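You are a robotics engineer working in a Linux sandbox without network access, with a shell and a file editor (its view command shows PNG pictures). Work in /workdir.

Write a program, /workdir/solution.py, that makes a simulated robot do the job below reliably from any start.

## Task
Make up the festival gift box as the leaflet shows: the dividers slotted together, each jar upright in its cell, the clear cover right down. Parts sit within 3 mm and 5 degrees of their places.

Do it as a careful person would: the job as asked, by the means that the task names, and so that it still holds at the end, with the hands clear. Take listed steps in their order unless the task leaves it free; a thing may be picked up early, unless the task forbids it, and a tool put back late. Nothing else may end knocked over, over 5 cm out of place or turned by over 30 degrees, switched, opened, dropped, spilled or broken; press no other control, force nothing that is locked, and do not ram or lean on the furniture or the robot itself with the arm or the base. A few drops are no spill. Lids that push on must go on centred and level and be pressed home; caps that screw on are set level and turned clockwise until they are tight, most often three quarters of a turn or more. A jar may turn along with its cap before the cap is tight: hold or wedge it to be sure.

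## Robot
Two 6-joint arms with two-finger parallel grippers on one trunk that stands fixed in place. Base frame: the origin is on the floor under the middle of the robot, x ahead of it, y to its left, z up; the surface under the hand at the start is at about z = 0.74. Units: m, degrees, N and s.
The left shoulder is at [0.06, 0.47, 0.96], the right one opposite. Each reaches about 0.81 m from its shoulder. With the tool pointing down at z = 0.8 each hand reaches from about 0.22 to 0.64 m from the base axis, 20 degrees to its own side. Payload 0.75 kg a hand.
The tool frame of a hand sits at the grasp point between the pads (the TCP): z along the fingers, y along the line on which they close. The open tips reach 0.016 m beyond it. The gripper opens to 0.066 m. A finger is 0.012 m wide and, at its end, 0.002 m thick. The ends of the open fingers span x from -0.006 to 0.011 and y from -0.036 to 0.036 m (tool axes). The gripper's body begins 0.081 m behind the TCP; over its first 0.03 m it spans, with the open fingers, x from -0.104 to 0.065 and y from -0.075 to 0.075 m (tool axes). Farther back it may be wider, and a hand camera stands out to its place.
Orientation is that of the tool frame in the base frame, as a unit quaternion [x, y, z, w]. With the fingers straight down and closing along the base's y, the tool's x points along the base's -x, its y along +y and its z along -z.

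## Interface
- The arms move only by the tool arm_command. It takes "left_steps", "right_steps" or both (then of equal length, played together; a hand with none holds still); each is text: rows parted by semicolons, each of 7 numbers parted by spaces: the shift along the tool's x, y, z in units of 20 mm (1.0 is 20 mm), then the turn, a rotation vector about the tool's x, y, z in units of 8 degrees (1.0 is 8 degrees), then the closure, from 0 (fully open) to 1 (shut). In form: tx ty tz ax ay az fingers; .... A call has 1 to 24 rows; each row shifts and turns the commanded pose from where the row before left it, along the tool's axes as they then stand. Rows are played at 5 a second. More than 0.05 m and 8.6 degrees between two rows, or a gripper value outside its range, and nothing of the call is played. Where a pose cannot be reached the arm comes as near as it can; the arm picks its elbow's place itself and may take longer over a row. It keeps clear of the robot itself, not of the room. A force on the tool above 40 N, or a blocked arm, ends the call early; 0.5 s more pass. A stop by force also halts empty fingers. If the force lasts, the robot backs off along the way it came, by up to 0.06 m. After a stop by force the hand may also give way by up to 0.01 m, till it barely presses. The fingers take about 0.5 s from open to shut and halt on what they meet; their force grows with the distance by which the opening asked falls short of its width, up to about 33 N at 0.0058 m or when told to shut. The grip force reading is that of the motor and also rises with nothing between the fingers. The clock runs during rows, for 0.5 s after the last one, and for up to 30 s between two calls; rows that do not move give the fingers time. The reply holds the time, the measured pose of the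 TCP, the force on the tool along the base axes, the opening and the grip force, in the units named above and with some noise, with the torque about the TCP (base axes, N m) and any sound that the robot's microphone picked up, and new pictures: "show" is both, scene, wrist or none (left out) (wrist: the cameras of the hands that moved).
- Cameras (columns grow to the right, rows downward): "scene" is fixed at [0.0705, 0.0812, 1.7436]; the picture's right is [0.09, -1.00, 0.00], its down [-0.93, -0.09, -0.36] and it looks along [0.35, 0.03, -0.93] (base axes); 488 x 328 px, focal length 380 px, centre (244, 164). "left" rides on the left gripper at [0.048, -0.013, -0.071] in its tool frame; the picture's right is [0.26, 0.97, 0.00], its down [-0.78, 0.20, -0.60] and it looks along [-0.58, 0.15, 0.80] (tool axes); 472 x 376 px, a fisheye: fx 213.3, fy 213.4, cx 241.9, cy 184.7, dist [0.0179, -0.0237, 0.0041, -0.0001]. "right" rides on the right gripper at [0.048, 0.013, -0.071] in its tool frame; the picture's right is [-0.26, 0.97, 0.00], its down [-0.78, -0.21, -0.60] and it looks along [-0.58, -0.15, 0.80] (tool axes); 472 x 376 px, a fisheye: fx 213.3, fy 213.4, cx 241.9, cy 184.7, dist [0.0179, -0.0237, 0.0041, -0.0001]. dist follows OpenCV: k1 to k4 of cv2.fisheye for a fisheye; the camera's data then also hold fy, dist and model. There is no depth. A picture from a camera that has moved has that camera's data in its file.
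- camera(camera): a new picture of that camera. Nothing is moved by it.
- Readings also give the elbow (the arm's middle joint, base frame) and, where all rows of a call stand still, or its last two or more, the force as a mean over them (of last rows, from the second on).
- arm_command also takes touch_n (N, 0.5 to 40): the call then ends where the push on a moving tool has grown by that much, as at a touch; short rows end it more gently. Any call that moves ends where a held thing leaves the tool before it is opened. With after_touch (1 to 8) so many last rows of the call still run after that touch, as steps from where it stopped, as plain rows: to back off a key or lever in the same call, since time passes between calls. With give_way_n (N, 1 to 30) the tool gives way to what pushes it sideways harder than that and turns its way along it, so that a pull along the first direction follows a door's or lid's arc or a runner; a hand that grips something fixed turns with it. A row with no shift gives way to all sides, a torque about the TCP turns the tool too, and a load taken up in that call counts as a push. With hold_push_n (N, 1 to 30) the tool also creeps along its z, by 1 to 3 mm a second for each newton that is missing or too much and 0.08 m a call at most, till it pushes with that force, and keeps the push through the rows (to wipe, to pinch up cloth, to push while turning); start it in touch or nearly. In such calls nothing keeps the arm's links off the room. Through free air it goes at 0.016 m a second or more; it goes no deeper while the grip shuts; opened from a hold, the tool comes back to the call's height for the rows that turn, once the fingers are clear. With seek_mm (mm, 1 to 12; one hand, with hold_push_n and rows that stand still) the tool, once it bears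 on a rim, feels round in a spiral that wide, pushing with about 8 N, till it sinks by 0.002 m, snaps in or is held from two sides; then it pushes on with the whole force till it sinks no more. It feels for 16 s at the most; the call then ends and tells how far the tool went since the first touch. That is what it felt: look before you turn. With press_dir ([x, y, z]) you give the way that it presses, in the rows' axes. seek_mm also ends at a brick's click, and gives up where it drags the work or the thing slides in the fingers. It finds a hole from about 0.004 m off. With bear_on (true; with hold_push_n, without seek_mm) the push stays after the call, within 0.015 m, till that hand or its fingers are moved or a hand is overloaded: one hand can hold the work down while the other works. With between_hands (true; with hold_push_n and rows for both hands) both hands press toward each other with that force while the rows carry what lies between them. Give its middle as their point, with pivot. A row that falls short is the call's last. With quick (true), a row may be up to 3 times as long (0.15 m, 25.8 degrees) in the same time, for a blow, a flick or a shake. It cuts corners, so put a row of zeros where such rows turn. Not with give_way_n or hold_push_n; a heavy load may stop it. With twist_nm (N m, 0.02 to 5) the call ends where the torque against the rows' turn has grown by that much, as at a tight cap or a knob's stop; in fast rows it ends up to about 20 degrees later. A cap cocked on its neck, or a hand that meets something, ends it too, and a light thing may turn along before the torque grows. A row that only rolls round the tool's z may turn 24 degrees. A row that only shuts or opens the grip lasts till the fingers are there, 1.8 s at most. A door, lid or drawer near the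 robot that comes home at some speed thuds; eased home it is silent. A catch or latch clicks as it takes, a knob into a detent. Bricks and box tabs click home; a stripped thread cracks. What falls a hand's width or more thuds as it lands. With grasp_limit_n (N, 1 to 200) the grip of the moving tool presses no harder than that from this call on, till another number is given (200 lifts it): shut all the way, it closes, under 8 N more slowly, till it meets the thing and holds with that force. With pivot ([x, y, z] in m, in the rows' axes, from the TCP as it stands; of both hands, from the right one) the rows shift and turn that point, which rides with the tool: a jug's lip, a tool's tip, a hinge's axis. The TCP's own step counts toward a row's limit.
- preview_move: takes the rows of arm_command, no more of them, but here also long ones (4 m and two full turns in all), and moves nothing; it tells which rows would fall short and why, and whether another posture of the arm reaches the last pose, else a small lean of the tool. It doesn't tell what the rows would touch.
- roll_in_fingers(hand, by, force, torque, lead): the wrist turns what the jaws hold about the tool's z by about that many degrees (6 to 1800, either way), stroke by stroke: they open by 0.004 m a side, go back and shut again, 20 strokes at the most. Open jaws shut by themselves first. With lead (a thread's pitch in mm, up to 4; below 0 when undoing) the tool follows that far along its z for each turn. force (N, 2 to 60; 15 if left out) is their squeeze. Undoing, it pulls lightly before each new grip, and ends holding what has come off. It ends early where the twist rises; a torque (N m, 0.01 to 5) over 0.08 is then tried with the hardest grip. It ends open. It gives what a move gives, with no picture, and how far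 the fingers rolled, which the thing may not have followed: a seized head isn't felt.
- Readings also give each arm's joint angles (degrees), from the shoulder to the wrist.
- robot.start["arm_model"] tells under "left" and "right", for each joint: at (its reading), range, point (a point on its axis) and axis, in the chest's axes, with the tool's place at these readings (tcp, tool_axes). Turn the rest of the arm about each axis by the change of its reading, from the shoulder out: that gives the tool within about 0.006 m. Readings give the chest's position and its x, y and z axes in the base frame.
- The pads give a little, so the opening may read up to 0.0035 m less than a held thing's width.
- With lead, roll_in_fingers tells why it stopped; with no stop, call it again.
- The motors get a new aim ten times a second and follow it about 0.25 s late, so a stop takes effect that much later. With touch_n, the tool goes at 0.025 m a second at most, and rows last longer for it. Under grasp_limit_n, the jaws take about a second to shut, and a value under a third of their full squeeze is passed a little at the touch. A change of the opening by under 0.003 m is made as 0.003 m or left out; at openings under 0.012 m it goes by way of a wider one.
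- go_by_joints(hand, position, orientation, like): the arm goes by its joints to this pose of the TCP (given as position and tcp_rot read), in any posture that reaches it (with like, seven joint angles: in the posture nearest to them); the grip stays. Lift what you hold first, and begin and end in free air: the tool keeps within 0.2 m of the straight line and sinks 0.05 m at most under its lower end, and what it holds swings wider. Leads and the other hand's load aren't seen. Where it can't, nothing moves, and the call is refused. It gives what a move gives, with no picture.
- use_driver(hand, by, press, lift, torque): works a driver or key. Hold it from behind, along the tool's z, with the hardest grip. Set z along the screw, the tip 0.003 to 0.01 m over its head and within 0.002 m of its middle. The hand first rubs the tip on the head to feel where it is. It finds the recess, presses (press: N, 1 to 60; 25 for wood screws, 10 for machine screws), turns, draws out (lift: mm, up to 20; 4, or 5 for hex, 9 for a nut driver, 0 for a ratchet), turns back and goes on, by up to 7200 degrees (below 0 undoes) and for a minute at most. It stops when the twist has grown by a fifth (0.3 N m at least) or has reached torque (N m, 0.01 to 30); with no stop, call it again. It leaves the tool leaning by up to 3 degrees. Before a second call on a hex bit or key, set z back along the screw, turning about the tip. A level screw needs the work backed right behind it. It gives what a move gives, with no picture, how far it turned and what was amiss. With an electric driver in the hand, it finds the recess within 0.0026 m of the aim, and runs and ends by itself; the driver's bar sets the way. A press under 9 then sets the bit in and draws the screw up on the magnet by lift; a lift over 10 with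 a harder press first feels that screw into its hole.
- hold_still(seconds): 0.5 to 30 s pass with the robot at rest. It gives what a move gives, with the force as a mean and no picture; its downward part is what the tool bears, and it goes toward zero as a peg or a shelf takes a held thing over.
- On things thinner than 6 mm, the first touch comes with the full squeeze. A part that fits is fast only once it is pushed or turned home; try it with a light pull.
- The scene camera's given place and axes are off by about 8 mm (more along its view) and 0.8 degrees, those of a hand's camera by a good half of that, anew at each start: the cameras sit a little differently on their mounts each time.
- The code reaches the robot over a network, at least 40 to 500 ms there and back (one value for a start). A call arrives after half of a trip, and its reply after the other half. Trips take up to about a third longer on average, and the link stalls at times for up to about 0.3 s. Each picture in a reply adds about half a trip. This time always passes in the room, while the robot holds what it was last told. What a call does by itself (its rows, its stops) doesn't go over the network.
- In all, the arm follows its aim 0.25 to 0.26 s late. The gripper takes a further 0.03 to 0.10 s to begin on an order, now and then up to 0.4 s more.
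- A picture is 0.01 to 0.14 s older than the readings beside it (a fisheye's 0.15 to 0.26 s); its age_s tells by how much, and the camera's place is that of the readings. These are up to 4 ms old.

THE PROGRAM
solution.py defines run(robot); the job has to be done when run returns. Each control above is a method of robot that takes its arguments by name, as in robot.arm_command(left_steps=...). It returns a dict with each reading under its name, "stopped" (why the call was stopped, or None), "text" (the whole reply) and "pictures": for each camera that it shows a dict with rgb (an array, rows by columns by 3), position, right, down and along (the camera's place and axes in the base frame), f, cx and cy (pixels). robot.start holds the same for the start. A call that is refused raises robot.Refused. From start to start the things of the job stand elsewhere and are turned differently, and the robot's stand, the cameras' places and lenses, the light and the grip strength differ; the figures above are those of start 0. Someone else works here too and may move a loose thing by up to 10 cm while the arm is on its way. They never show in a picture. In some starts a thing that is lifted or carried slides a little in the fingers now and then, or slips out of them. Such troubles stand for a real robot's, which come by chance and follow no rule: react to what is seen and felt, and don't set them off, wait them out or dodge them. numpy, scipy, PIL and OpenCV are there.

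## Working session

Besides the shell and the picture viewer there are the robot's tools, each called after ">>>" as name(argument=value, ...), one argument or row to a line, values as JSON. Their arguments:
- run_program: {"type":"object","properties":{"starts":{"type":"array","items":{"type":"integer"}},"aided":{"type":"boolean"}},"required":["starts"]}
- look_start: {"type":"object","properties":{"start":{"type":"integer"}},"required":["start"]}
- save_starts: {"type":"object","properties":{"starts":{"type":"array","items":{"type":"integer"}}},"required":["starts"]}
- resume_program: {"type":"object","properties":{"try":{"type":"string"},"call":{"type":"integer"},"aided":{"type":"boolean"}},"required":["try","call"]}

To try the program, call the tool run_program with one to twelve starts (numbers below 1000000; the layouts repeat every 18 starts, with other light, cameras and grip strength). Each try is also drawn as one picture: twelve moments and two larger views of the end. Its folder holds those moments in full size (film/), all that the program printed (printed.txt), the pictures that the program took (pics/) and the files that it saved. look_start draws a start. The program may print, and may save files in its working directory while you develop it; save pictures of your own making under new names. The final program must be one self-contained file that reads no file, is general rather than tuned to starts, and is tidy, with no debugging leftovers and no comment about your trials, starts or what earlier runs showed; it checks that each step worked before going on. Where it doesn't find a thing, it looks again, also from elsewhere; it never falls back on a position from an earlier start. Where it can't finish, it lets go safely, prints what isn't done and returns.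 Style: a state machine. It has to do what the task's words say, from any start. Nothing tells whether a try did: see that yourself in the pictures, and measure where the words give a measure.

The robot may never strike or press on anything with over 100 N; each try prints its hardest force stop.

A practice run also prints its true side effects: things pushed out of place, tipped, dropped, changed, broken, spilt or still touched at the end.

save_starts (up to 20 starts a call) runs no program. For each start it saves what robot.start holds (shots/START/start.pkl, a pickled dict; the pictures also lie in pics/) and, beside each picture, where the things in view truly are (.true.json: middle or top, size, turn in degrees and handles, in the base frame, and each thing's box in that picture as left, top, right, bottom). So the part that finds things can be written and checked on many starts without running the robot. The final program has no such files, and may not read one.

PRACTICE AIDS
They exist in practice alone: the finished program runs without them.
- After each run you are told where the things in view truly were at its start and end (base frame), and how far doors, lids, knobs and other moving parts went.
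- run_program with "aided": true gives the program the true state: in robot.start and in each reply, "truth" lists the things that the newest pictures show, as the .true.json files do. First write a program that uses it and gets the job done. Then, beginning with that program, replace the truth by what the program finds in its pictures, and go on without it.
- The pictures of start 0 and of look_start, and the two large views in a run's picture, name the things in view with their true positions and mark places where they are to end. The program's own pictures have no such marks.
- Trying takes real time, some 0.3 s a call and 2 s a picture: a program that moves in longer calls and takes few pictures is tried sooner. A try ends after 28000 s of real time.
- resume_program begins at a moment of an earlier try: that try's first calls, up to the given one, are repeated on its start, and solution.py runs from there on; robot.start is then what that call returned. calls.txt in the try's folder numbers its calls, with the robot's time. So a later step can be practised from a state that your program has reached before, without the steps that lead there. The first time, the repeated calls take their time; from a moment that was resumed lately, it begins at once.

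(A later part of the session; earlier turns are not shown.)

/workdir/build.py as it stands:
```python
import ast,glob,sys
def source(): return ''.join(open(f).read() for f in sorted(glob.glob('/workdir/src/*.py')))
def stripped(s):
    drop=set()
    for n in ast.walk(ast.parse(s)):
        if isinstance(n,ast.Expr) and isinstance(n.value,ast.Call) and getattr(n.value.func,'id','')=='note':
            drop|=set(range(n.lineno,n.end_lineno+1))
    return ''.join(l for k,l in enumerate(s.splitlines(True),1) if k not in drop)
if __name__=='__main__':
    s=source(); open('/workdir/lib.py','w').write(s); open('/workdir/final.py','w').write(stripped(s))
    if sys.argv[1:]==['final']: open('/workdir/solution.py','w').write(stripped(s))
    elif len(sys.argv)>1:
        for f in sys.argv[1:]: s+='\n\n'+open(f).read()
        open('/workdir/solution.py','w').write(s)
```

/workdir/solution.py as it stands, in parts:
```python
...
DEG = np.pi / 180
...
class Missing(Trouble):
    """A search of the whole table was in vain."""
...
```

```bash
cd /workdir && sed -n 420,760p src/60_job.py
```

```text
    def work_place(self, box):
        """A free place on the table in which both hands reach the box well."""
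        fixed = np.vstack([self.tray, rectangle(self.scene.where("board"), BOARD_HALF)])
        things = np.vstack([fixed] + [rectangle(pose(point), np.full(2, JAR_RADIUS)) for _, point in self.jars]
                           + ([] if self.cover is None else [rectangle(self.cover, COVER_HALF)]))
        places = []
        for yaw in np.arange(-12, 31, 6) * DEG:
            nearest = fixed[:, 0].min() + PLINTH * MM * (abs(np.cos(yaw)) + abs(np.sin(yaw)))
            for x in nearest + np.array([0, 15, 30, 60]) * MM:
                places += [flat(x, y, TABLE_Z, yaw) for y in np.arange(-0.1, 0.25, 0.008)]
        places = [place for place in places if gap(place, things) > 12]
        places.sort(key=lambda t: self.strain(t) + (0.3 * apart(t, box) - 2 * min(gap(t, things), 30)) * MM)
        for place in places:
            if all(gap(between(box, place, share), things) > min(5, gap(box, things)) for share in (0.25, 0.5, 0.75)):
                return place
        return box

    def divider_load(self, source):
        """The next divider as a load, its place as the hand faces it, and the hand's pose on it."""
        number = len(self.seated)
        lean, arm, (place, seat) = self.divider_hand(source, self.box @ divider_seat(number))
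        note("divider", arm.side, lean / DEG)
        load = Load(arm, self.model(divider_blocks(number < 2)), inv(self.box) @ seat, DIVIDER_SLIP,
                    self.carry_divider, number, watcher=self.other(arm), lift=60)
        return load, place, grasp(DIVIDER_GRIP, 0, lean + 5 * DEG, 15)

    def jar_load(self, number, point, turns):
        """The jar for that cell as a load, its place as the hand faces it, and the hand's pose on it."""
        others = np.array([top for _, top in self.standing()] + [(9, 9, 9)])
        others = others[np.linalg.norm(others - point, axis=1) > JAR_RADIUS * MM]
        options = []
        for arm in self.arms:
            seat = arm.facing(self.box @ lid_seat(number), 90 * DEG)
            for yaw in turns(arm, seat):
                place = flat(*point, yaw)
                fingers = apply(place, np.array([(0, 36, 0), (0, -36, 0)]) * MM)
                room = np.linalg.norm((others[:, None] - fingers)[..., :2], axis=-1).min() / MM - JAR_RADIUS
                lean = self.lean_for(arm, [place, seat], 0 * UP, 60)
                cost = lean + 0.05 * abs(wrap(yaw - yaw_of(seat))) + max(0, 14 - room) * 3 * DEG
                options.append((cost, lean, arm, place, seat))
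        _, lean, arm, place, seat = by_cost(options)[0]
        load = Load(arm, Lid(CELLS[number][0]), inv(self.box) @ seat, spread(2, 0.6, 2, 0.6, 2, 0.1), self.seat_jar,
                    number)
        return load, place, grasp(0 * UP, 0, lean, 18)

    # ---- handling

    def pick(self, load, place, hold, see, opening, force, widths):
        """Comes down on a thing in steps, with see(view, place) telling anew where it is, and grips it."""
        arm = self.busy = load.arm
        self.make_room(arm, place)
        self.make_room(arm, self.box, 120 if load.watcher else 330)
        arm.opening, closing = opening, (place @ hold)[:3, 1]
        for height, within in ((70, 5), (28, 3), (0, 1.3)):
            above = pose(unit(UP - closing * closing[2]) * height * MM)
            target = above @ place @ hold
            self.travel(arm, target, within) if height == 70 else arm.reach(target, within=within, step=12 + height)
            place = see(arm.view(), place)
            if place is None or arm.miss(above @ place @ hold) > 4 + height / 2:
                raise Trouble("a thing is not where it was")
        arm.grip(0, grasp_limit_n=force)
        note("grip", arm.width)
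        if not widths[0] < arm.width < widths[1]:
            raise Trouble("the grip missed")
        load.width, load.held = arm.width, inv(arm.tool()) @ place
        load.held[1, 3] -= apply(load.held, hold[:3, 3])[1]
        load.origin, load.taken, self.load = arm.tool() @ load.held, arm.tool(), load

    def goal(self, offset):
        """The tool's pose that brings the load to that offset from its seat."""
        return self.box @ self.load.seat @ offset @ inv(self.load.held)

    def offset(self):
        return inv(self.box @ self.load.seat) @ self.load.arm.tool() @ self.load.held

    def watch(self):
        """Looks at the box and the load; returns the load's offset from its seat."""
        load = self.load
        views = [arm.view() for arm in (load.watcher, load.arm) if arm]
        boxes = [self.see_box(view) for view in views]
        if any(box is None for box in boxes):
            raise Trouble("the box is not where it was")
        tool, covariance = load.arm.tool(views[-1].q), load.slip
        for view, box in zip(views, boxes):
            box = inv(camera_of(view)) @ box
            to_camera = box @ inv(self.box) @ tool
            model = Screened(load.model, self.box_solid(), box) if load.watcher else load.model
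            fit = self.fit(view, model, [to_camera @ load.held], covariance, 0.4)
            if fit is None and view is views[0]:
                covariance = 9 * covariance
                fit = self.fit(view, model, [to_camera @ load.held], covariance, 0.27)
            if fit is not None:
                load.held = inv(to_camera) @ fit.pose
                covariance = np.linalg.inv(np.linalg.inv(covariance) + fit.info)
            elif view is views[0]:
                note("UNSEEN")
                break
        note("offset", to_six(self.offset()) / np.repeat([MM, DEG], 3), to_six(load.held)[:3] / MM)
        return self.offset()

    def hover(self, offset, within):
        """Brings the load to that offset from its seat, in free air."""
        arm = self.load.arm
        for _ in range(5):
            self.travel(arm, self.goal(offset), within)
            if self.load.watcher:
                self.post(self.load.watcher)
            self.watch()
            if arm.miss(self.goal(offset)) < 1.5 * within + 0.5:
                return
        raise Trouble("the part does not come to its place")

    def nudge(self, *offsets, step=5):
        """A slow move in which the load may touch; returns where it has got to."""
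        self.load.arm.move(*map(self.goal, offsets), step=step, free=False)
        self.scene.loosen("box", 1)
        return self.watch()

    def release(self, opening):
        arm = self.load.arm
        arm.grip(opening)
        self.load = None
        self.scene.loosen("box", 1.5)
        arm.rise(45)
        arm.opening = OPEN
        return arm

    def pick_jar(self, load, place, hold):
        def see(view, place):
            if self.in_box(place[:3, 3]):
                self.see_box(view)
            lids = search_lids(view, camera_of(view), TRAY_FLOOR + JAR_HEIGHT)
            guesses = [place] + [pose(point) for paint, point in lids
                                 if paint == load.model.paint and apart(pose(point), place) < 25]
            lid = self.see(view, load.model, guesses, spread(5, 5, 3, 0.7, 0.7, 0.1), 0.3)
            return None if lid is None else flat(*lid[:3, 3], yaw_of(place))

        self.pick(load, place, hold, see, 62, 22, (40, 47))

    def pick_cover(self, goal, state):
        """Takes the cover by its bow with a hand that also reaches the goal; returns the goal as the hand faces it."""
        def see(view, place):
            return self.see(view, Cover(), [place], spread(6, 6, 4, 2, 2, 3, about=KNOT), 0.45)

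        arm, turn = self.nearer((self.cover + goal)[:3, 3] / 2), flat(0, 0, 0, 45 * DEG)
        places = [arm.facing(t @ turn, 90 * DEG) for t in (self.cover, goal)]
        lean = self.lean_for(arm, places, BOW, 70) + max(0, -places[0][2, 0])
        place, goal = (t @ inv(turn) for t in places)
        load = Load(arm, Cover(), inv(self.box) @ goal, spread(2, 2, 3, 2, 2, 2), state,
                    lift=25 + COVER_HALF * np.abs(place[2, :2]).sum())
        self.cover = None
        self.pick(load, place, grasp(BOW, 45 * DEG, min(lean, MOST_LEAN) + 3 * DEG, 19), see, OPEN, 200, (33, 45))
        return goal

    def dip(self, far):
        """Brings the near or the far lower corner of the divider into its groove; the far one weaves its way down."""
        def tilted(up, aside):
            if far:
                return by_corners((-1.3 + lead[0], 0, DEPTH - 7), (aside + lead[1], DEPTH + up))
            return by_corners((0.7 + lead[0], lead[1], DEPTH + up), (lead[1], DEPTH + 10 + up))

        side, lead = 1, np.zeros(2)  # mm by which the aim works against the corner's drift, along and aside
        for attempt in range(6):
            if not far or attempt % 2 == 0:
                self.load.arm.reach(self.goal(tilted(3, 0)), within=0.8, step=6, free=not far)
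            way = WEAVE if far else [(-5.5, 0)]
            offset = self.nudge(*(tilted(up, side * aside) for up, aside in way), step=2 if far else 5)
            along, aside, height = shifts(offset, DIVIDER_CORNERS)[int(far)]
            note("dip", int(far), along, aside, height)
            if height < DEPTH - 3 and along < 2.3:
                return
            if far and along >= 2.3:
                raise Trouble("the divider has slid out of its groove")
            side, drift = np.sign(aside), np.array([max(0, along + (0.8 if far else -0.7)), aside])
            lead = np.clip(lead - 0.5 * drift + [0, self.random.uniform(-0.5, 0.5)], -1.5, 1.5)
        raise Trouble("the divider does not enter its groove")

    def holding(self):
        load = self.load
        return load is not None and load.arm.width > 1 and abs(load.arm.width - load.width) < 1 + 0.1 * load.width

    @staticmethod
    def let_go(arm):
        arm.grip(max(arm.opening, min(arm.width + 12, OPEN)))
        arm.rise(max(5, (TRAVEL_Z - arm.tool()[2, 3]) / MM), free=False)
        arm.opening = OPEN
        arm.unwind()


class Job(Bench):
    """The state machine: each state is a method that returns the next one, or raises Trouble.

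    survey -> pull_box -> next_part, which goes by the leaflet's order and to which each of these returns:
        fetch_divider (or find_divider) -> carry_divider (and regrip_divider) -> seat_divider -> check_divider
        fetch_jar -> seat_jar -> set_jar_down, and centre_jar -> set_jar_down
        find_jar -> fetch_fallen -> stand_jar -> find_jar
        inspect
        fetch_cover -> seat_cover -> check_cover, and uncover -> put_back
    It ends with finish. Trouble leads to recover (and put_back), too much of it to give_up.
    """

    def survey(self):
        """Finds the box, the board and the jars; the views from several sides calibrate both arms."""
        for arm in self.arms:
            view = arm.view(self.start)
            self.scene.measure_fingers(view)
            self.see_all(view)
        self.search("the box and the board", lambda: len(self.scene.found) == 2)
        for arm, turns in ((self.right, (-30, 25)), (self.left, (40, -40))):
            if arm is self.right:
                self.see_all(self.look(arm, apply(self.scene.where("board"), [0.04, 0, 0.04]), 280, -15))
            elif self.jars:
                self.see_all(self.look(arm, np.mean([point for _, point in self.jars], 0), 260))
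            for turn in turns:
                self.see_all(self.look(arm, self.scene.where("box")[:3, 3], 250, turn))
        self.search("the jars", lambda: len(self.jars) >= 8)
        (x, y), size, angle = cv2.minAreaRect(np.float32([point[:2] / MM for _, point in self.jars]))
        self.tray = rectangle(flat(x * MM, y * MM, 0, angle * DEG), np.array(size) / 2 + TRAY_MARGIN)
        return self.pull_box

    def pull_box(self):
        """Draws the box by a wall to where the hands reach it well."""
        box = self.scene.where("box")
        goal = self.work_place(box)
        note("goal", xyy(goal), self.strain(goal) / DEG, self.strain(box) / DEG)
        options = []
        for side, step, arm in itertools.product(range(4), (0, -1, 1), self.arms):
            turn = flat(0, 0, 0, side * 90 * DEG)
            if tuple(apply(turn, [-1, step, 0])[:2].round()) not in [CELLS[k][1] for k in self.filled]:
                wall = turn @ flat(-WALL_MIDDLE * MM, step * PITCH * MM, RIM * MM, 90 * DEG)
                wall = inv(box) @ arm.facing(box @ wall)
                lean = self.lean_for(arm, [box @ wall, goal @ wall], 0 * UP, 50)
                options.append((lean + (abs(step) + (side > 0)) * 20 * DEG, lean, arm, wall))
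        if self.strain(box) < self.strain(goal) + 5 * DEG or self.pulls >= 5 or not options:
            return self.next_part
        self.pulls += 1
        _, lean, arm, wall = by_cost(options)[0]
        hold = grasp(wall[:3, 3], yaw_of(wall), lean, 15)
        self.pick(Load(arm, None, None, None, None), box, hold, lambda view, _: self.see_box(view), 30, 25, (5, 11))
        held, self.load = self.load.held, None
        arm.move(raised(goal @ inv(held), 1), step=10, free=False)
        arm.grip(30)
        self.scene.put("box", arm.tool() @ held, 10)
        arm.rise(40)
        arm.opening = OPEN
        if self.see_box(self.look(arm, self.scene.where("box")[:3, 3], 220)) is None:
            raise Trouble("the box is not where it was drawn")
        return self.pull_box

    def next_part(self):
        """Chooses what comes next."""
        self.box = self.scene.where("box")
        if len(self.seated) < 4:
            return self.check_divider if self.unchecked else self.fetch_divider
        if self.unchecked or self.covered:
            return self.finish if self.covered else self.check_cover
        if self.cover_in_way():
            return self.uncover
        if self.filled and self.disturbed and not self.lost():
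            return self.inspect
        if self.astray() is not None:
            return self.centre_jar
        if len(self.filled) < len(CELLS):
            return self.find_jar if self.lost() else self.fetch_jar
        return self.fetch_cover if self.inspected else self.inspect

    def fetch_divider(self):
        """Takes a divider from the rack; on the way down its top edge tells whether its slots are up."""
        slots_up = len(self.seated) < 2
        rack = next((k for k, kind in self.racked.items() if kind in (None, slots_up)), None)
        if rack is None:
            return self.find_divider
        self.racked[rack] = self.racked.pop(rack)  # If this one fails, the others come first.
        board = self.scene.where("board")
        load, place, hold = self.divider_load(board @ rack_place(rack))
        on_board, load.rack = inv(board) @ place, rack

        def see(view, _):
            board = self.see_board(view)
            if board is not None and self.racked[rack] is None:
                gold, broken = top_edge(view, inv(camera_of(view)) @ board @ on_board)
                note("edge", gold, broken)
                if gold > 0.3:
                    self.racked[rack] = broken > 0.25
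                else:
                    del self.racked[rack]
            return board @ on_board if board is not None and self.racked.get(rack) == slots_up else None

        self.pick(load, place, hold, see, 20, 200, (1, 4.5))
        del self.racked[rack]
        self.scene.loosen("board", 3)
        load.arm.rise(22, free=False)
        return self.carry_divider

    def find_divider(self):
        """Searches for a divider that is out of its place and grips its top edge, which rights one that leans."""
        for point in [self.mishap, beneath(self.scene.where("board")), beneath(self.box)] + SWEEP:
            found = self.spot(point, lambda: [StrayDivider(self.known())])
            if found:
                break
        else:
            self.racked = dict.fromkeys(range(4))
            raise Missing("cannot find a divider")
        finder, middle = found
        note("fallen at", middle[:3, 3] / MM, middle[:3, 2])
        if abs(middle[2, 2]) < np.cos(60 * DEG):
            raise Missing("a divider has fallen flat")
        load, place, hold = self.divider_load(righted(middle))

        def see(view, _):
            nonlocal middle
            finder.add(view, camera_of(view))
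            _, rating, middle = finder.refine(middle, spread(3, 2, 1.5, 6, 1, 1))
            note("refined", rating, middle[:3, 3] / MM, middle[:3, 2])
            return load.arm.facing(righted(middle)) if rating > 0.2 else None

        self.pick(load, place, hold, see, 34, 200, (1, 4.5))
        self.scene.loosen("board", 3)
        load.arm.rise(22, free=False)
        return self.carry_divider

    def carry_divider(self):
        """Brings the divider high over the box, where it hangs clear even if it has swung down in the fingers."""
        load = self.load
        target = self.goal(pose())
        target[2, 3] = TRAVEL_Z + load.lift * MM
        self.travel(load.arm, load.arm.within_reach(target))
        self.post(load.watcher)
        view = load.watcher.view()
        self.see_box(view)
        place = load.arm.tool() @ load.held
        guesses = [place @ swung(angle) @ pose(UP * up * MM) for angle in np.arange(0, 91, 10) * DEG for up in (-7, 3)]
        seen = self.see(view, load.model, guesses, spread(4, 2, 4, 1, 4, 1, about=DIVIDER_GRIP), 0.35)
        slip = pose() if seen is None else inv(place) @ seen
        load.held = load.held @ pose(shifts(slip, DIVIDER_GRIP / MM) * [MM, 0, MM])
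        load.swing = to_six(slip)[4]
        note("swing", seen is not None, load.swing / DEG, shifts(slip, DIVIDER_GRIP / MM))
        if load.swing > 15 * DEG:
            load.state = self.regrip_divider
            raise Trouble("the divider has swung down in the fingers")
```

```bash
cd /workdir && sed -n 760,1066p src/60_job.py
```

```text
            raise Trouble("the divider has swung down in the fingers")
        load.held = load.held @ swung(load.swing)
        return self.seat_divider

    def regrip_divider(self):
        """Lays the divider back over its far corner and grips it anew; the fingers stay round it, so it cannot fall."""
        load, arm = self.load, self.load.arm
        targets = [load.origin @ pose((UP * 5 - shifts(swung(angle), DIVIDER_CORNERS[1])) * MM) @ inv(load.held)
                   for angle in np.linspace(load.swing, 0, 5)]
        load.state = self.carry_divider
        self.travel(arm, raised(targets[0], 25), 1.5)
        arm.move(*targets, step=8, free=False)
        arm.grip(8)
        arm.reach(load.taken, within=1.3, step=8, free=False)
        arm.grip(0)
        load.held = inv(load.taken) @ load.origin
        if not self.holding():
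            raise Trouble("the grip missed")
        self.scene.loosen("board", 3)
        arm.rise(22, free=False)
        return self.carry_divider

    def seat_divider(self):
        """Dips one lower corner into its groove, then the other, and lowers the divider."""
        self.hover(by_corners((0, 0, DEPTH + 35), (0, DEPTH + 35)), 5)
        self.hover(by_corners((0.7, 0, DEPTH + 8), (0, DEPTH + 14)), 1.5)
        self.dip(far=False)
        self.dip(far=True)
        for height in (HEIGHT / 2 + 3, HEIGHT / 2 - 6, 0.5):
            along, aside, _ = self.offset()[:3, 3] / MM
            along, aside = along - np.clip(along + 0.5, -0.4, 1.5), aside - np.clip(aside / 2, -0.5, 0.5)
            highest = shifts(self.nudge(pose(np.array([along, aside, height]) * MM)), DIVIDER_CORNERS)[:, 2].max()
            if highest > DEPTH - 1:
                raise Trouble("the divider rests on the rim")
            if highest > height + 6:
                break  # It binds in the hand; between open fingers it slides down its grooves.
        self.unchecked = self.load
        self.release(14)
        return self.check_divider

    def check_divider(self):
        """Takes the divider up again unless it is seen to be right down."""
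        load = self.unchecked
        self.post(load.watcher)
        for turn in (None, 0, 25, -25):
            view = load.watcher.view() if turn is None else self.look(load.watcher, self.box[:3, 3], 230, turn, 30)
            offset = self.see_divider(view, load)
            note("placed", None if offset is None else shifts(offset, DIVIDER_CORNERS).ravel())
            if offset is not None and shifts(offset, DIVIDER_CORNERS)[:, 2].max() < 4:
                self.seated.append(load.number)
                self.unchecked = None
                return self.next_part
            if offset is not None and turn is not None:
                break
        else:
            self.unchecked, self.mishap = None, beneath(self.box)
            return self.find_divider
        self.post(load.watcher)
        load, place, hold = self.divider_load(self.box @ load.seat @ offset)
        in_box = inv(self.box) @ place
        self.pick(load, place, hold, lambda view, _: None if self.see_box(view) is None else self.box @ in_box,
                  20, 200, (1, 4.5))
        raise Trouble("the divider was not right down")

    def fetch_jar(self):
        """Takes the nearest jar of the paint that the next cell wants."""
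        number = next(k for k in range(len(CELLS)) if k not in self.filled)
        paint = CELLS[number][0]
        seat = self.box @ lid_seat(number)
        point = min((jar[1] for jar in self.jars if jar[0] == paint), key=lambda point: apart(pose(point), seat))
        self.shunned = [point]
        self.pick_jar(*self.jar_load(number, point, lambda arm, _: arm.azimuth(point) + np.arange(-90, 91, 10) * DEG))
        self.shunned = []
        self.forget_jar(point)
        self.load.arm.rise(15, free=False)
        return self.seat_jar

    def seat_jar(self):
        """Brings the jar over its cell and a little way in."""
        self.hover(pose(UP * (JAR_HEIGHT + 14) * MM), 5)
        self.hover(pose(UP * (DEPTH + 6) * MM), 1.0)
        if self.nudge(pose(UP * (DEPTH - 12) * MM))[2, 3] > (DEPTH - 5) * MM:
            raise Trouble("the jar does not enter its cell")
        return self.set_jar_down

    def set_jar_down(self):
        """Stands the jar in the middle of its cell, and measures where it is once the fingers are off."""
        load = self.load
        for _ in range(5):
            load.arm.reach(self.goal(pose(UP * 3 * MM)), within=0.9, step=8)
            off = shifts(self.nudge(pose(-UP * 0.7 * MM)), JAR_ENDS)
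            if off[0, 2] < 1.3 and np.linalg.norm(off[:, :2], axis=1).max() < 1.4:
                break
        point = (load.seat @ self.offset())[:3, 3]
        lids = self.see_packed(self.release(60).view(), [load.number])
        self.filled[load.number] = lids.get(load.number, point)
        self.inspected = False
        note("placed", (self.filled[load.number] - load.seat[:3, 3]) / MM, load.number in lids)
        return self.next_part

    def centre_jar(self):
        """Takes up a jar that stands off its cell's middle."""
        number = self.astray()
        self.centrings[number] += 1
        point = apply(self.box, self.filled[number])
        self.pick_jar(*self.jar_load(number, point, lambda _, seat: [yaw_of(seat)]))
        del self.filled[number]
        self.load.arm.rise(3, free=False)
        self.watch()
        return self.set_jar_down

    def inspect(self):
        """Measures all the jars in the box from several sides."""
        seen = {k: [] for k in self.filled}
        point = raised(self.box, JAR_HEIGHT)[:3, 3]
        for count, turn in enumerate((30, -30, 0, 60, -60)):
            if count < 2 or not all(seen.values()):
                for k, lid in self.see_packed(self.look(self.nearer(point), point, 200, turn), seen).items():
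                    seen[k].append(lid)
        self.filled = {k: np.mean(lids, 0) for k, lids in seen.items() if lids}
        note("inspect", np.array([(self.filled[k] - lid_seat(k)[:3, 3])[:2] / MM for k in self.filled]).round(1).ravel())
        if len(self.filled) < len(seen):
            raise Trouble("a jar does not stand in its cell")
        self.inspected, self.disturbed = True, False
        return self.next_part

    def find_jar(self):
        """Searches for the jars that are lost; nothing more goes into the box until all are accounted for."""
        middle = beneath(pose(self.tray.mean(0)))
        for turn in (0, 40):
            self.see_all(self.look(self.nearer(middle), middle, 280, turn))
            if not self.lost():
                return self.next_part
        for point in [self.mishap, beneath(self.box), middle] + SWEEP:
            self.fallen = self.spot(point, lambda: [StrayJar(paint, self.known()) for paint in self.lost()])
            if self.fallen or not self.lost():
                return self.fetch_fallen if self.fallen else self.next_part
        raise Missing(f"cannot find one of the {self.lost()[0]} jars")

    def fetch_fallen(self):
        """Grips a jar that stands or lies anyhow across its upper end, so that the wrist can turn its lid upwards."""
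        (finder, place), self.shunned = self.fallen, []
        top, axis = apply(place, UP * JAR_HEIGHT / 2 * MM), place[:3, 2]
        note("fallen at", place[:3, 3] / MM, axis)
        if axis[2] > np.cos(12 * DEG) and top[2] < TABLE_Z + (JAR_HEIGHT + 10) * MM and not self.in_box(top):
            self.jars.append((finder.paint, top))
            return self.next_part
        end, options = UP * (16 if axis[2] > -0.25 else -13) * MM, []
        for arm, turn, slant in itertools.product(self.arms, np.arange(0, 360, 10) * DEG, np.arange(-10, 176, 5) * DEG):
            target = place @ pose(end, hand_down(turn, slant)) @ pose(-PAD - UP * 8 * MM)
            lean = np.arccos(-target[2, 2])
            if lean < 36 * DEG:
                options.append((max(0, slant - 40 * DEG) + 0.4 * lean + 0.5 * abs(target[2, 1]), arm, target))
        arm, target = self.best_way(options)

        def see(view, place):
            self.see_box(view)
            finder.add(view, camera_of(view))
            _, rating, found = finder.refine(place, spread(5, 5, 5, 0, 0, 0))
            note("refined", rating, found[:3, 3] / MM)
            return pose(found[:3, 3], place[:3, :3]) if rating > 0.2 else None

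        self.pick(Load(arm, None, None, None, self.stand_jar), place, inv(place) @ target, see, 56, 30, (40, 50))
        arm.rise(40, free=False)
        return self.stand_jar

    def stand_jar(self):
        """Sets the jar that had fallen down in a free place near the tray's middle, as upright as the wrist allows."""
        load, options = self.load, []
        arm, slant = load.arm, np.arctan2(-load.held[0, 2], -load.held[2, 2])
        rims = np.vstack([CIRCLE * JAR_RADIUS + UP * side * JAR_HEIGHT / 2 for side in (1, -1)]) * MM
        for x in np.arange(self.tray[:, 0].min() + 30 * MM, self.tray[:, 0].max(), 15 * MM):
            for y in np.arange(-0.48, 0.5, 15 * MM):
                spot = flat(x, y, TABLE_Z + (TRAY_FLOOR + 1) * MM)
                if (self.clearance(apply(spot, (CIRCLE * JAR_RADIUS + UP * 10) * MM)) < 10
                        or any(apart(spot, tried) < 45 for tried in load.tried)):
                    continue
                for turn, most in itertools.product((-70, -45, 0, 45, 70), (35, 48)):
                    target = pose(rotation=hand_down(arm.azimuth((x, y)) + turn * DEG, min(slant, most * DEG)))
                    jar = apply(target @ load.held, rims)
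                    target[:3, 3] = spot[:3, 3] - np.r_[jar[:, :2].mean(0), jar[:, 2].min()]
                    cost = max(0, slant - most * DEG) + apart(spot, pose(self.tray.mean(0))) * MM
                    options.append((cost, arm, target))
        _, target = self.best_way(options)
        note("stand", xyy(target), slant / DEG, np.arccos(-target[2, 2]) / DEG)
        load.tried.append(target @ load.held)
        self.make_room(arm, target)
        self.travel(arm, raised(target, 20), 2)
        arm.reach(target, within=1.5, step=8, free=False)
        self.release(58)
        self.mishap = beneath(target)
        return self.find_jar

    def fetch_cover(self):
        """Takes up the cover."""
        self.search("the cover", lambda: self.cover is not None, self.scene.where("board")[:3, 3])
        self.pick_cover(self.box @ COVER_SEAT, self.seat_cover)
        self.cover_home = self.load.origin if self.cover_home is None else self.cover_home
        self.load.arm.rise(40, free=False)
        return self.seat_cover

    def uncover(self):
        """Finds the cover after a mishap, and takes it back to the board if it lies on the box."""
        self.search("the cover", lambda: self.cover is not None, self.mishap)
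        if not self.cover_in_way():
            return self.next_part
        home = self.pick_cover(self.cover_home, self.put_back)
        self.load.origin = home
        self.load.arm.rise(40, free=False)
        return self.put_back

    def seat_cover(self):
        """Lowers the cover over the walls in stages, measuring after each."""
        self.hover(pose(UP * (JAR_HEIGHT + 25) * MM), 5)
        self.hover(pose(UP * (RIM + 4) * MM), 0.9)
        for height in (RIM - 12, 8, -1.5):
            for _ in range(3):
                if shifts(self.nudge(pose(UP * height * MM)), COVER_CORNERS)[:, 2].max() < max(height + 4, 2):
                    break
            else:
                raise Trouble("the cover does not go down")
        self.unchecked = self.load
        self.release(OPEN)
        return self.check_cover

    def check_cover(self):
        """Has the cover fetched again unless it is seen to be right down."""
        load, cover = self.unchecked, None
        for turn in (None, 35, -35):
            view = load.arm.view() if turn is None else self.look(load.arm, apply(self.box, BOW / 2), 250, turn)
            if self.see_box(view) is None:
                continue
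            guesses = [raised(self.box @ load.seat, height) for height in (0, RIM / 2, RIM)]
            cover = self.see(view, load.model, guesses, spread(3, 3, 4, 3, 3, 2), 0.45)
            if cover is not None:
                off = shifts(inv(self.box @ load.seat) @ cover, COVER_CORNERS)
                note("placed", off.ravel())
                if off[:, 2].mean() < 2.5 and off[:, 2].max() < 4:
                    self.covered, self.unchecked = True, None
                    return self.next_part
        self.cover, self.unchecked = cover, None
        raise Trouble("the cover is not seen to be right down")

    def finish(self):
        """Takes both hands clear."""
        for arm in self.arms:
            self.park(arm)

    def put_back(self):
        """Sets the load down where it was taken from."""
        load = self.load
        target = load.origin @ inv(load.held)
        self.make_room(load.arm, target)
        self.travel(load.arm, raised(target, 25), 1.5)
        load.arm.reach(raised(target, 1), within=1.0, step=8, free=False)
        self.release(min(load.width + 15, OPEN))
        if load.rack is not None:
            self.racked[load.rack] = None
        self.mishap = beneath(load.origin)
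        self.see_all(self.look(load.arm, self.mishap, 260))
        return self.pull_box

    def recover(self):
        """After a setback: goes on with the load if the hand still has it, else lets go and looks about."""
        load, self.disturbed = self.load, True
        if self.holding():
            load.arm.rise(max(10, (TRAVEL_Z - load.arm.tool()[2, 3]) / MM), free=False)
            load.setbacks += 1
            load.arm.unwind()
            return load.state if load.setbacks < 4 else self.put_back
        self.load, arm = None, self.busy
        self.mishap = beneath(arm.tool())
        if len(self.seated) == 4:
            self.jars = []  # Any of them may have been moved.
        self.let_go(arm)
        self.see_all(self.look(arm, self.mishap, 260))
        if load is not None:
            note("DROPPED")
            for turn in (40, -40):
                self.see_all(self.look(load.arm, self.mishap, 260, turn))
            if load.watcher:
                self.unchecked = load if self.in_box(self.mishap) else None
                return self.check_divider if self.unchecked else self.find_divider
        return self.survey if self.tray is None else self.pull_box

    def give_up(self):
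        """Sets down what is held and lets go."""
        if self.holding():
            self.put_back()
        self.let_go(self.busy)
        return self.finish


def run(robot):
    job = Job(robot)
    state, setbacks = job.survey, collections.Counter()  # counted apart for each number of parts that are in place
    while state:
        note("state", state.__name__)
        try:
            state = state()
        except (Trouble, robot.Refused, ValueError) as trouble:
            print("Setback:", trouble)
            note("TROUBLE", str(trouble))
            setbacks[job.progress()] += getattr(trouble, "weight", 1)
            count = setbacks[job.progress()]
            state = job.recover if count < 10 else job.give_up if count < 16 else None
    print("Not done: " + "; ".join(job.undone()) if job.undone() else "The gift box is made up.")
```

```bash
cd /workdir && python3 - <<'E'
p='src/60_job.py'
s=open(p).read()
s=s.replace('''"""Searches for a divider that is out of its place and grips its top edge, which rights one that leans."""''','''"""Searches for a divider that is out of its place, upright or leaning a little, and grips its top edge."""''')
s=s.replace('''        if abs(middle[2, 2]) < np.cos(60 * DEG):
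            raise Missing("a divider has fallen flat")''','''        if abs(middle[2, 2]) < np.cos(42 * DEG):
            raise Missing("a divider has fallen over")''')
open(p,'w').write(s)
E
python3 build.py final; python3 lint.py; wc -l solution.py; awk 'length>120' solution.py | head; grep -n "note(\|truth\|open(\|save" solution.py; sed -n 1,140p solution.py
```

```text
unused local search_board _before
unused local masks view
undefined []
2211 solution.py
"""Makes up the festival gift box: four slotted dividers, nine jars and the clear cover.

Things are found by fitting their edges to the pictures of the hands' cameras. The same fits keep both arms
calibrated, and each part is steered into its seat by its measured offset from the box. The job itself is the state
machine `Job`. Poses are 4 x 4 matrices in metres and radians; sizes and tolerances are in mm unless told otherwise.
"""

import collections
import itertools

import cv2
import numpy as np
from scipy.ndimage import binary_fill_holes
from scipy.spatial.transform import Rotation

MM = 1e-3
DEG = np.pi / 180
TABLE_Z = 0.74
UP = np.array([0.0, 0.0, 1.0])


# ---------------------------------------------------------------- poses

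def rot(vector):
    return cv2.Rodrigues(np.asarray(vector, float))[0]


def rotvec(matrix):
    return Rotation.from_matrix(matrix).as_rotvec()


def pose(position=(0, 0, 0), rotation=None):
    out = np.eye(4)
    out[:3, 3] = position
    if rotation is not None:
        out[:3, :3] = rotation
    return out


def flat(x, y, z=0.0, yaw=0.0):
    """A level pose."""
    return pose((x, y, z), rot(UP * yaw))


def raised(t, height):
    return pose(UP * height * MM) @ t


def inv(t):
    return pose(-t[:3, :3].T @ t[:3, 3], t[:3, :3].T)


def apply(t, points):
    return np.asarray(points, float) @ t[:3, :3].T + t[:3, 3]


def to_pose(six):
    return pose(six[:3], rot(six[3:]))


def to_six(t):
    return np.r_[t[:3, 3], rotvec(t[:3, :3])]


def yaw_of(t):
    return np.arctan2(t[1, 0], t[0, 0])


def wrap(angle, period=2 * np.pi):
    return (angle + period / 2) % period - period / 2


def unit(v):
    return v / (np.linalg.norm(v, axis=-1, keepdims=True) + 1e-12)


def ramp(x, zero, one):
    return np.clip((x - zero) / (one - zero), 0, 1)


def hand_down(heading=0.0, lean=0.0):
    """Fingers down with the camera looking towards heading; lean brings the wrist to the camera's side."""
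    return rot(UP * heading) @ np.diag([-1.0, 1.0, -1.0]) @ rot([0, -lean, 0])


# ---------------------------------------------------------------- pictures

# Hue (degrees, in log chromaticity against the table's colour), its half width, and the saturation range.
PAINTS = {
    "red": (11, 17, 0.22, 9.0),
    "pink": (33, 14, 0.25, 0.9),
    "orange": (-33, 14, 0.40, 9.0),
    "wood": (-60, 24, 0.16, 9.0),
    "gold": (-82, 14, 0.42, 9.0),
    "card": (-63, 34, 0.28, 9.0),
    "blue": (122, 24, 0.28, 9.0),
}


def disc(radius):
    return cv2.getStructuringElement(cv2.MORPH_ELLIPSE, (2 * radius + 1, 2 * radius + 1))


class View:
    """One picture from a hand's camera, with its fisheye lens and soft colour masks."""

    def __init__(self, picture, white=None):
        self.rgb = picture["rgb"].astype(np.float32)
        self.height, self.width = self.rgb.shape[:2]
        self.focal = np.array([picture["f"], picture["fy"]])
        self.centre = np.array([picture["cx"], picture["cy"]]) - 0.5
        self.dist = picture["dist"]
        u, _, vt = np.linalg.svd(np.array([picture["right"], picture["down"], picture["along"]]).T)
        self.read_pose = pose(picture["position"], u @ vt)
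        self.soft = cv2.GaussianBlur(self.rgb, (0, 0), 0.6)
        self.white = self.table_colour() if white is None else white
        log = np.log((self.soft + 4) / (self.white + 4))
        a, b = log[..., 0] - log[..., 1], log[..., 2] - log[..., 1]
        self.hue, self.saturation = np.degrees(np.arctan2(b, a)), np.hypot(a, b)
        self.value = (self.soft / self.white).max(-1)
        self.paleness = (self.soft / self.white).min(-1).astype(np.float32)
        self.yellowness = (-a - b).astype(np.float32)
        self.masks = {}
        self.open = self.unhidden()

    def pixels(self, points):
        """Camera-frame points to pixels."""
        r = np.maximum(np.hypot(points[..., 0], points[..., 1]), 1e-9)
        theta = np.minimum(np.arctan2(r, points[..., 2]), 1.6)
        return points[..., :2] * (theta * self.stretch(theta) / r)[..., None] * self.focal + self.centre

    def rays(self, pixels):
        m = (np.asarray(pixels, float) - self.centre) / self.focal
        theta = radius = np.maximum(np.linalg.norm(m, axis=-1), 1e-9)
        for _ in range(6):
            theta = radius / self.stretch(theta)
        return np.concatenate([m * (np.sin(theta) / radius)[..., None], np.cos(theta)[..., None]], -1)

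    def stretch(self, theta):
        k, t2 = self.dist, theta * theta
```

```bash
cd /workdir && cat src/40_arm.py src/50_scene.py
```

```text
# ---------------------------------------------------------------- the arms

OPEN = 66.0
REACH, WRIST = 0.580, 0.2  # m from the shoulder to the wrist at most, and from there to the TCP
MOST_LEAN = 42 * DEG
ROW = np.repeat([20 * MM, 8 * DEG], 3)  # the units of arm_command
JOINTS = [0, 1, 3, 4, 5, 6]  # the readings that belong to moving joints
MASSES = np.array([0.8, 0.9, 0.9])  # kg of upper arm, forearm and hand
DEAD_BAND = np.array([0.17, 1.15, 0.48, 0.14, 0.19, 0.28]) * DEG  # first guess; each arm learns its own


class Trouble(Exception):
    """A step did not work."""

    weight = 1


class Missing(Trouble):
    """A search of the whole table was in vain."""

    weight = 4


class Arm:
    """One arm: its kinematics, its readings, and moves that make up for the joints' friction.

    `errors` (joint offsets, sag under load, camera mount) turn read poses into true ones; the Scene learns them."""

    ERROR_SIGMAS = np.r_[np.array([1.0, 1.0, 1.0, 2.5, 2.5, 2.5]) * DEG, np.array([0.1, 0.1, 0.3]) * DEG,
                         np.array([4, 4, 7]) * MM, np.full(3, 0.5 * DEG)]

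    def __init__(self, robot, side):
        self.robot, self.side = robot, side
        start, model = robot.start, robot.start["arm_model"][side]
        chest = pose(start["chest position"], np.array(start["chest axes"]).T)
        self.zero = np.radians(model["at"])[JOINTS]
        self.limits = np.radians(model["range"])[JOINTS]
        self.points = apply(chest, np.array(model["point"])[JOINTS])
        self.axes = unit(np.array(model["axis"])[JOINTS] @ chest[:3, :3].T)
        self.tip = chest @ pose(model["tcp"], Rotation.from_matrix(np.array(model["tool_axes"]).T).as_matrix())
        self.shoulder = self.points[1]
        self.errors = np.zeros(len(self.ERROR_SIGMAS))
        self.white = None
        view = View(start["pictures"][side])
        self.mount = inv(self.read_pose(start)) @ view.read_pose
        self.take(start)
        self.command, self.opening = self.read_pose(start), OPEN
        # Per joint: where the dead band of (command - angle) is centred, its half width, and their covariance.
        self.band = np.c_[np.zeros(6), DEAD_BAND]
        self.band_cov = np.array([np.diag([0.4 * DEG, 0.3 * width]) ** 2 for width in DEAD_BAND])

    # ---- kinematics

    def chain(self, q):
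        """The tool's pose, its Jacobian and the joints' gravity torques."""
        turn, shift, axes, points = np.eye(3), np.zeros(3), [], []
        for axis, point, angle in zip(self.axes, self.points, q - self.zero):
            axes.append(turn @ axis)
            points.append(turn @ point + shift)
            turn = turn @ rot(axis * angle)
            shift = points[-1] - turn @ point
        tool, axes, points = pose(shift, turn) @ self.tip, np.array(axes), np.array(points)
        centres = (points[[1, 2, 4]] + [points[2], points[4], tool[:3, 3]]) / 2
        levers = centres[None] - points[:, None]
        moments = (axes[:, 1, None] * levers[..., 0] - axes[:, 0, None] * levers[..., 1]) * 9.81 * MASSES
        torques = (moments * (np.arange(6)[:, None] < [2, 4, 6])).sum(1)
        return tool, np.vstack([np.cross(axes, tool[:3, 3] - points).T, axes.T]), torques

    def solve(self, target, q):
        scale = np.repeat([1, 0.2], 3)
        for _ in range(40):
            tool, jacobian, _ = self.chain(q)
            error = np.r_[target[:3, 3] - tool[:3, 3], rotvec(target[:3, :3] @ tool[:3, :3].T)] * scale
            if np.linalg.norm(error) < 1e-6:
                return q
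            jacobian = jacobian * scale[:, None]
            step = np.linalg.solve(jacobian.T @ jacobian + 1e-6 * np.eye(6), jacobian.T @ error)
            q = q + step * min(1, 0.3 / np.abs(step).max())
        raise Trouble(f"the {self.side} arm cannot reach there")

    def bend(self, q, errors):
        """True less read joint angles."""
        bend = errors[:6].copy()
        bend[[1, 2, 4]] += errors[6:9] * self.chain(q)[2][[1, 2, 4]]
        return bend

    def tool(self, q=None, errors=None):
        q, errors = self.q if q is None else q, self.errors if errors is None else errors
        return self.chain(q + self.bend(q, errors))[0]

    def lens(self, errors=None):
        """The camera's pose in the tool's frame."""
        return self.mount @ to_pose((self.errors if errors is None else errors)[9:])

    def joints_for(self, target, q):
        """The readings at which the tool is truly at the target."""
        true = self.solve(target, q + self.bend(q, self.errors))
        q = true - self.bend(true, self.errors)
        if ((q < self.limits[:, 0]) | (q > self.limits[:, 1])).any():
            raise Trouble(f"the {self.side} arm's joints cannot go there")
        return q

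    def stretch(self, target):
        return np.linalg.norm(apply(target, [0, 0, -WRIST]) - self.shoulder)

    def azimuth(self, position):
        return np.arctan2(position[1] - self.shoulder[1], position[0] - self.shoulder[0])

    def lean_for(self, position, heading):
        """The least lean with which the hand reaches the position; beyond MOST_LEAN if none does."""
        leans, offset = np.arange(0, MOST_LEAN, DEG), position - self.shoulder
        ahead = offset[0] * np.cos(heading) + offset[1] * np.sin(heading)
        outward = np.cos(leans) * offset[2] - np.sin(leans) * ahead
        stretches = np.sqrt(offset @ offset + WRIST ** 2 + 2 * WRIST * outward)
        if stretches.min() > REACH:
            return MOST_LEAN + (stretches.min() - REACH) / WRIST
        return leans[np.argmax(stretches <= REACH)]

    def facing(self, place, period=np.pi):
        """The place, turned by a multiple of the period so that its x points away from the shoulder."""
        off = yaw_of(place) - self.azimuth(place[:3, 3])
        return place @ flat(0, 0, 0, wrap(off, period) - off)

    # ---- readings

    def read_pose(self, reply):
        return pose(reply[self.side + "_position"], Rotation.from_quat(reply[self.side + "_tcp_rot"]).as_matrix())

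    def take(self, reply):
        self.q = self.solve(self.read_pose(reply), np.radians(reply[self.side + "_joint angles"])[JOINTS])
        self.width = reply[self.side + "_gripper_width"] / MM
        self.support = reply[self.side + "_ft_force"][2]
        self.stopped = reply.get("stopped") or next((key for key in reply if "out of reach" in key), None)

    def view(self, reply=None):
        """A new picture from the hand's camera, or the one in the reply."""
        reply = reply or self.robot.camera(camera=self.side)
        view = View(reply["pictures"][self.side], self.white)
        view.arm, view.q, view.opening = self, self.solve(view.read_pose @ inv(self.mount), self.q), self.width
        self.white = view.white
        return view

    # ---- moves

    def slack(self, q, direction):
        """What the command must lead the joints by to move them in these directions (-1 to 1)."""
        extra = np.array([0, 0.16 * DEG * (self.chain(q)[2][1] - 8), 0, 0, 0, 0])
        return self.band[:, 0] - extra + direction * np.maximum(self.band[:, 1] + extra, 0)

    def learn(self, direction, shortfall):
        """A Kalman step for each joint's dead band."""
        for j in np.nonzero(np.abs(direction) > 0.99)[0]:
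            h = np.array([1.0, direction[j]])
            gain = self.band_cov[j] @ h / (h @ self.band_cov[j] @ h + (0.12 * DEG) ** 2)
            self.band[j] += gain * np.clip(shortfall[j], -2 * DEG, 2 * DEG)
            self.band_cov[j] -= np.outer(gain, h @ self.band_cov[j])

    def steps(self, rows):
        text = "; ".join(" ".join(f"{value:.5f}" for value in (*row, 1 - self.opening / OPEN)) for row in rows)
        return {self.side + "_steps": text}

    def play(self, commands, **options):
        """Sends joint commands as rows."""
        rows, command = [], self.command
        for q in commands:
            aim, parts = self.chain(q)[0], 2
            while parts > 1:
                row = to_six(inv(command) @ aim) / ROW
                parts = 1 + int(max(np.linalg.norm(row[:3]) / 2.4, np.linalg.norm(row[3:])))
                rows.append(row / parts)
                command = command @ to_pose(row / parts * ROW)
        for first in range(0, len(rows), 24):
            part = np.round(rows[first:first + 24], 5)
            reply = self.robot.arm_command(**self.steps(part), **options)
            self.take(reply)
            for row in part:
                self.command = self.command @ to_pose(row * ROW)
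            if self.stopped:
                self.command = self.read_pose(reply)
                self.band_cov[:, 0, 0] += DEAD_BAND ** 2
                raise Trouble(f"the {self.side} arm was stopped: {self.stopped}")

    def path(self, targets, step=30.0):
        """Joint readings on straight lines through true poses, at most `step` mm apart, and the ways they move."""
        path, directions, start = [self.q], [], self.tool()
        for target in targets:
            shift, turn = target[:3, 3] - start[:3, 3], rotvec(start[:3, :3].T @ target[:3, :3])
            count = int(np.ceil(1.5 * max(np.linalg.norm(shift) / (step * MM),
                                          np.linalg.norm(turn) / (min(step / 4, 6.5) * DEG), 0.1)))
            shares = np.linspace(0, 1, count + 1)
            shares = shares * shares * (3 - 2 * shares)
            for share, part in zip(shares[1:], np.diff(shares)):
                path.append(self.joints_for(pose(start[:3, 3] + shift * share, start[:3, :3] @ rot(turn * share)),
                                            path[-1]))
                directions.append(np.clip((path[-1] - path[-2]) / part / (0.07 * DEG), -1, 1))
            start = target
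        return np.array(path), directions

    def has_way(self, targets):
        """Whether the arm gets through these poses, and a little lower, with its wrist bent and clear of the robot."""
        try:
            path = self.path(targets + [raised(targets[-1], -12)])[0]
        except Trouble:
            return False
        if np.abs(path[:, 4]).min() < 15 * DEG:
            return False
        aims = [self.command] + [self.chain(q + self.slack(q, 0))[0] for q in path[::-4][::-1]]
        rows = [to_six(inv(a) @ b) / ROW for a, b in zip(aims, aims[1:])]
        return "fall short" not in self.robot.preview_move(**self.steps(rows))["text"]

    def move(self, *targets, step=30.0, free=True):
        """Straight through true poses. In free air the arm learns its friction."""
        path, directions = self.path(targets, step)
        commands = [q + self.slack(q, direction) for q, direction in zip(path, [0.8 * directions[0]] + directions)]
        self.band_cov[:, 0, 0] += (0.03 * DEG) ** 2 + (0.008 * np.abs(np.diff(path, axis=0)).sum()) ** 2 / 4
        self.band_cov[:, 1, 1] += (0.02 * DEAD_BAND) ** 2
        self.play(commands + [commands[-1]] * 2 + [path[-1] + self.slack(path[-1], 0)])
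        blocked = free and self.support > 11 and self.tool()[2, 3] > targets[-1][2, 3] + 2 * MM
        if blocked or self.miss(targets[-1]) > 25:
            self.grip(self.opening)
            raise Trouble(f"the {self.side} arm falls short")
        if free:
            self.learn(directions[-1], path[-1] - self.q)

    def miss(self, target):
        """How far (mm) the tool, or what lies within a hand's width of it, is off the target; height counts less."""
        tool = self.tool()
        shift, turn = tool[:3, 3] - target[:3, 3], rotvec(tool[:3, :3] @ target[:3, :3].T)
        return np.linalg.norm(np.r_[shift * [1, 1, 0.3], 0.06 * turn]) / MM

    def reach(self, *targets, within=1.0, step=30.0, free=True):
        self.move(*targets, step=step, free=free)
        for _ in range(4 if free else 2):
            if self.miss(targets[-1]) < within:
                break
            self.move(targets[-1], step=10, free=free)

    def within_reach(self, target):
        """The pose, drawn towards the shoulder if the arm is too short for it."""
        inward = unit((self.shoulder - target[:3, 3]) * [1, 1, 0])
        return pose(inward * max(0, self.stretch(target) - REACH - 12 * MM)) @ target

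    def rise(self, height, free=True):
        self.move(self.within_reach(raised(self.tool(), height)), step=14, free=free)

    def unwind(self):
        """Rolls the hand back if it is near the end of its range."""
        if abs(self.q[5]) > 100 * DEG:
            self.move(*(self.tool(self.q * [1, 1, 1, 1, 1, share]) for share in (0.6, 0.2)))

    def grip(self, opening, **options):
        self.opening = opening
        self.play([self.q + self.slack(self.q, 0)] * 4, **options)


# ---------------------------------------------------------------- what is known of the scene

def camera_of(view, errors=None):
    return view.arm.tool(view.q, errors) @ view.arm.lens(errors)


def reaches_for(view, guess, covariance, size):
    """Shrinking search widths (pixels) for a model of that size (mm) with that uncertainty."""
    sigmas = np.sqrt(np.diag(covariance))
    doubt = (sigmas[:3].max() + 0.5 * size * MM * sigmas[3:].max()) * view.focal[0] / np.linalg.norm(guess[:3, 3])
    return [reach for reach in (30, 24, 18, 12, 8, 5) if reach < 2.5 * doubt] + [4, 3, 2, 2]


class Scene:
    """One Kalman filter for the errors of both arms and the level poses of the landmarks."""

    SLOP = spread(0.6, 0.6, 0.6, 0.2, 0.2, 0.2)

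    def __init__(self, arms, landmarks):
        count = len(Arm.ERROR_SIGMAS)
        self.slots = {arm: np.arange(count) + k * count for k, arm in enumerate(arms)}
        self.slots.update({name: np.arange(3) + len(arms) * count + 3 * k for k, name in enumerate(landmarks)})
        self.state = np.zeros(len(arms) * count + 3 * len(landmarks))
        self.cov = np.diag(np.r_[np.tile(Arm.ERROR_SIGMAS, len(arms)), np.ones(3 * len(landmarks))] ** 2)
        self.found = set()

    def where(self, name, state=None):
        x, y, yaw = (self.state if state is None else state)[self.slots[name]]
        return flat(x, y, TABLE_Z, yaw)

    def put(self, name, place, doubt=15.0):
        """Starts a landmark anew, within about that many mm."""
        slot = self.slots[name]
        self.state[slot] = place[0, 3], place[1, 3], yaw_of(place)
        self.cov[slot], self.cov[:, slot] = 0, 0
        self.found.add(name)
        self.loosen(name, doubt)

    def loosen(self, name, doubt):
        """The landmark may have been nudged by about that many mm."""
        slot = self.slots[name]
        self.cov[slot, slot] += (doubt * MM * np.array([1, 1, 5])) ** 2

    def slopes(self, predict, slots, state):
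        back, out = inv(predict(state)), np.zeros((6, len(state)))
        for k in slots:
            out[:, k] = to_six(back @ predict(state + 1e-6 * (np.arange(len(state)) == k))) / 1e-6
        return out

    def absorb(self, arm, predict, slots, fit):
        """The Kalman step for a fit of which predict(state) is the expected pose."""
        noise = np.linalg.inv(fit.info + 1e-3 * np.eye(6)) + self.SLOP
        state = self.state
        for _ in range(2):
            h = self.slopes(predict, slots, state)
            gain = self.cov @ h.T @ np.linalg.inv(h @ self.cov @ h.T + noise)
            state = self.state + gain @ (to_six(inv(predict(state)) @ fit.pose) + h @ (state - self.state))
        self.state, self.cov = state, self.cov - gain @ h @ self.cov
        self.cov = (self.cov + self.cov.T) / 2
        self.cov[self.slots[arm], self.slots[arm]] += (0.015 * Arm.ERROR_SIGMAS) ** 2 * (np.arange(15) < 6)
        for each in self.slots:
            if isinstance(each, Arm):
                each.errors = self.state[self.slots[each]]

    def fit(self, view, model, predict, slots, size, tries):
        """Fits the model where it is predicted."""
        h = self.slopes(predict, slots, self.state)
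        guess, covariance = predict(self.state), h @ self.cov @ h.T + 4 * self.SLOP
        reaches = reaches_for(view, guess, covariance, size)
        fit = best_fit(view, model, guess, covariance, reaches, tries if len(reaches) > 5 else 1)
        note("measure", view, fit)
        return fit

    def measure_fingers(self, view):
        """Learns the camera's mount from where the fingers show."""
        slot = self.slots[view.arm]

        def predict(state):
            return inv(view.arm.lens(state[slot]))

        fit = self.fit(view, Fingers(view.opening), predict, slot[9:], 30, 3)
        if fit.share > 0.6:
            self.absorb(view.arm, predict, slot[9:], fit)

    def sight(self, view, name, model, finder, least):
        """The landmark's pose in the camera's frame, or None. It is searched for if it fits badly where it was."""
        slots = np.r_[self.slots[view.arm], self.slots[name]]

        def predict(state):
            return inv(camera_of(view, state[self.slots[view.arm]])) @ self.where(name, state)

        def sound(fit, share):
            return fit is not None and fit.share > share and fit.support > 50 and fit.surprise < 40

        fit = self.fit(view, model, predict, slots, 100, 4) if name in self.found else None
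        before = self.where(name) if fit else None
        for place in [] if sound(fit, 0.55) else [finder(view, camera_of(view), before), before]:
            if place is None or (place is before and sound(fit, least)):
                continue
            kept = self.state.copy(), self.cov.copy(), set(self.found)
            self.put(name, place, 5 if place is before else 15)
            other = self.fit(view, model, predict, slots, 100, 4)
            if sound(other, least + 0.1) and (not sound(fit, least) or other.support > 1.2 * fit.support):
                fit = other
            else:
                self.state, self.cov, self.found = kept
        if not sound(fit, least):
            return None
        self.absorb(view.arm, predict, slots, fit)
        return fit.pose
```

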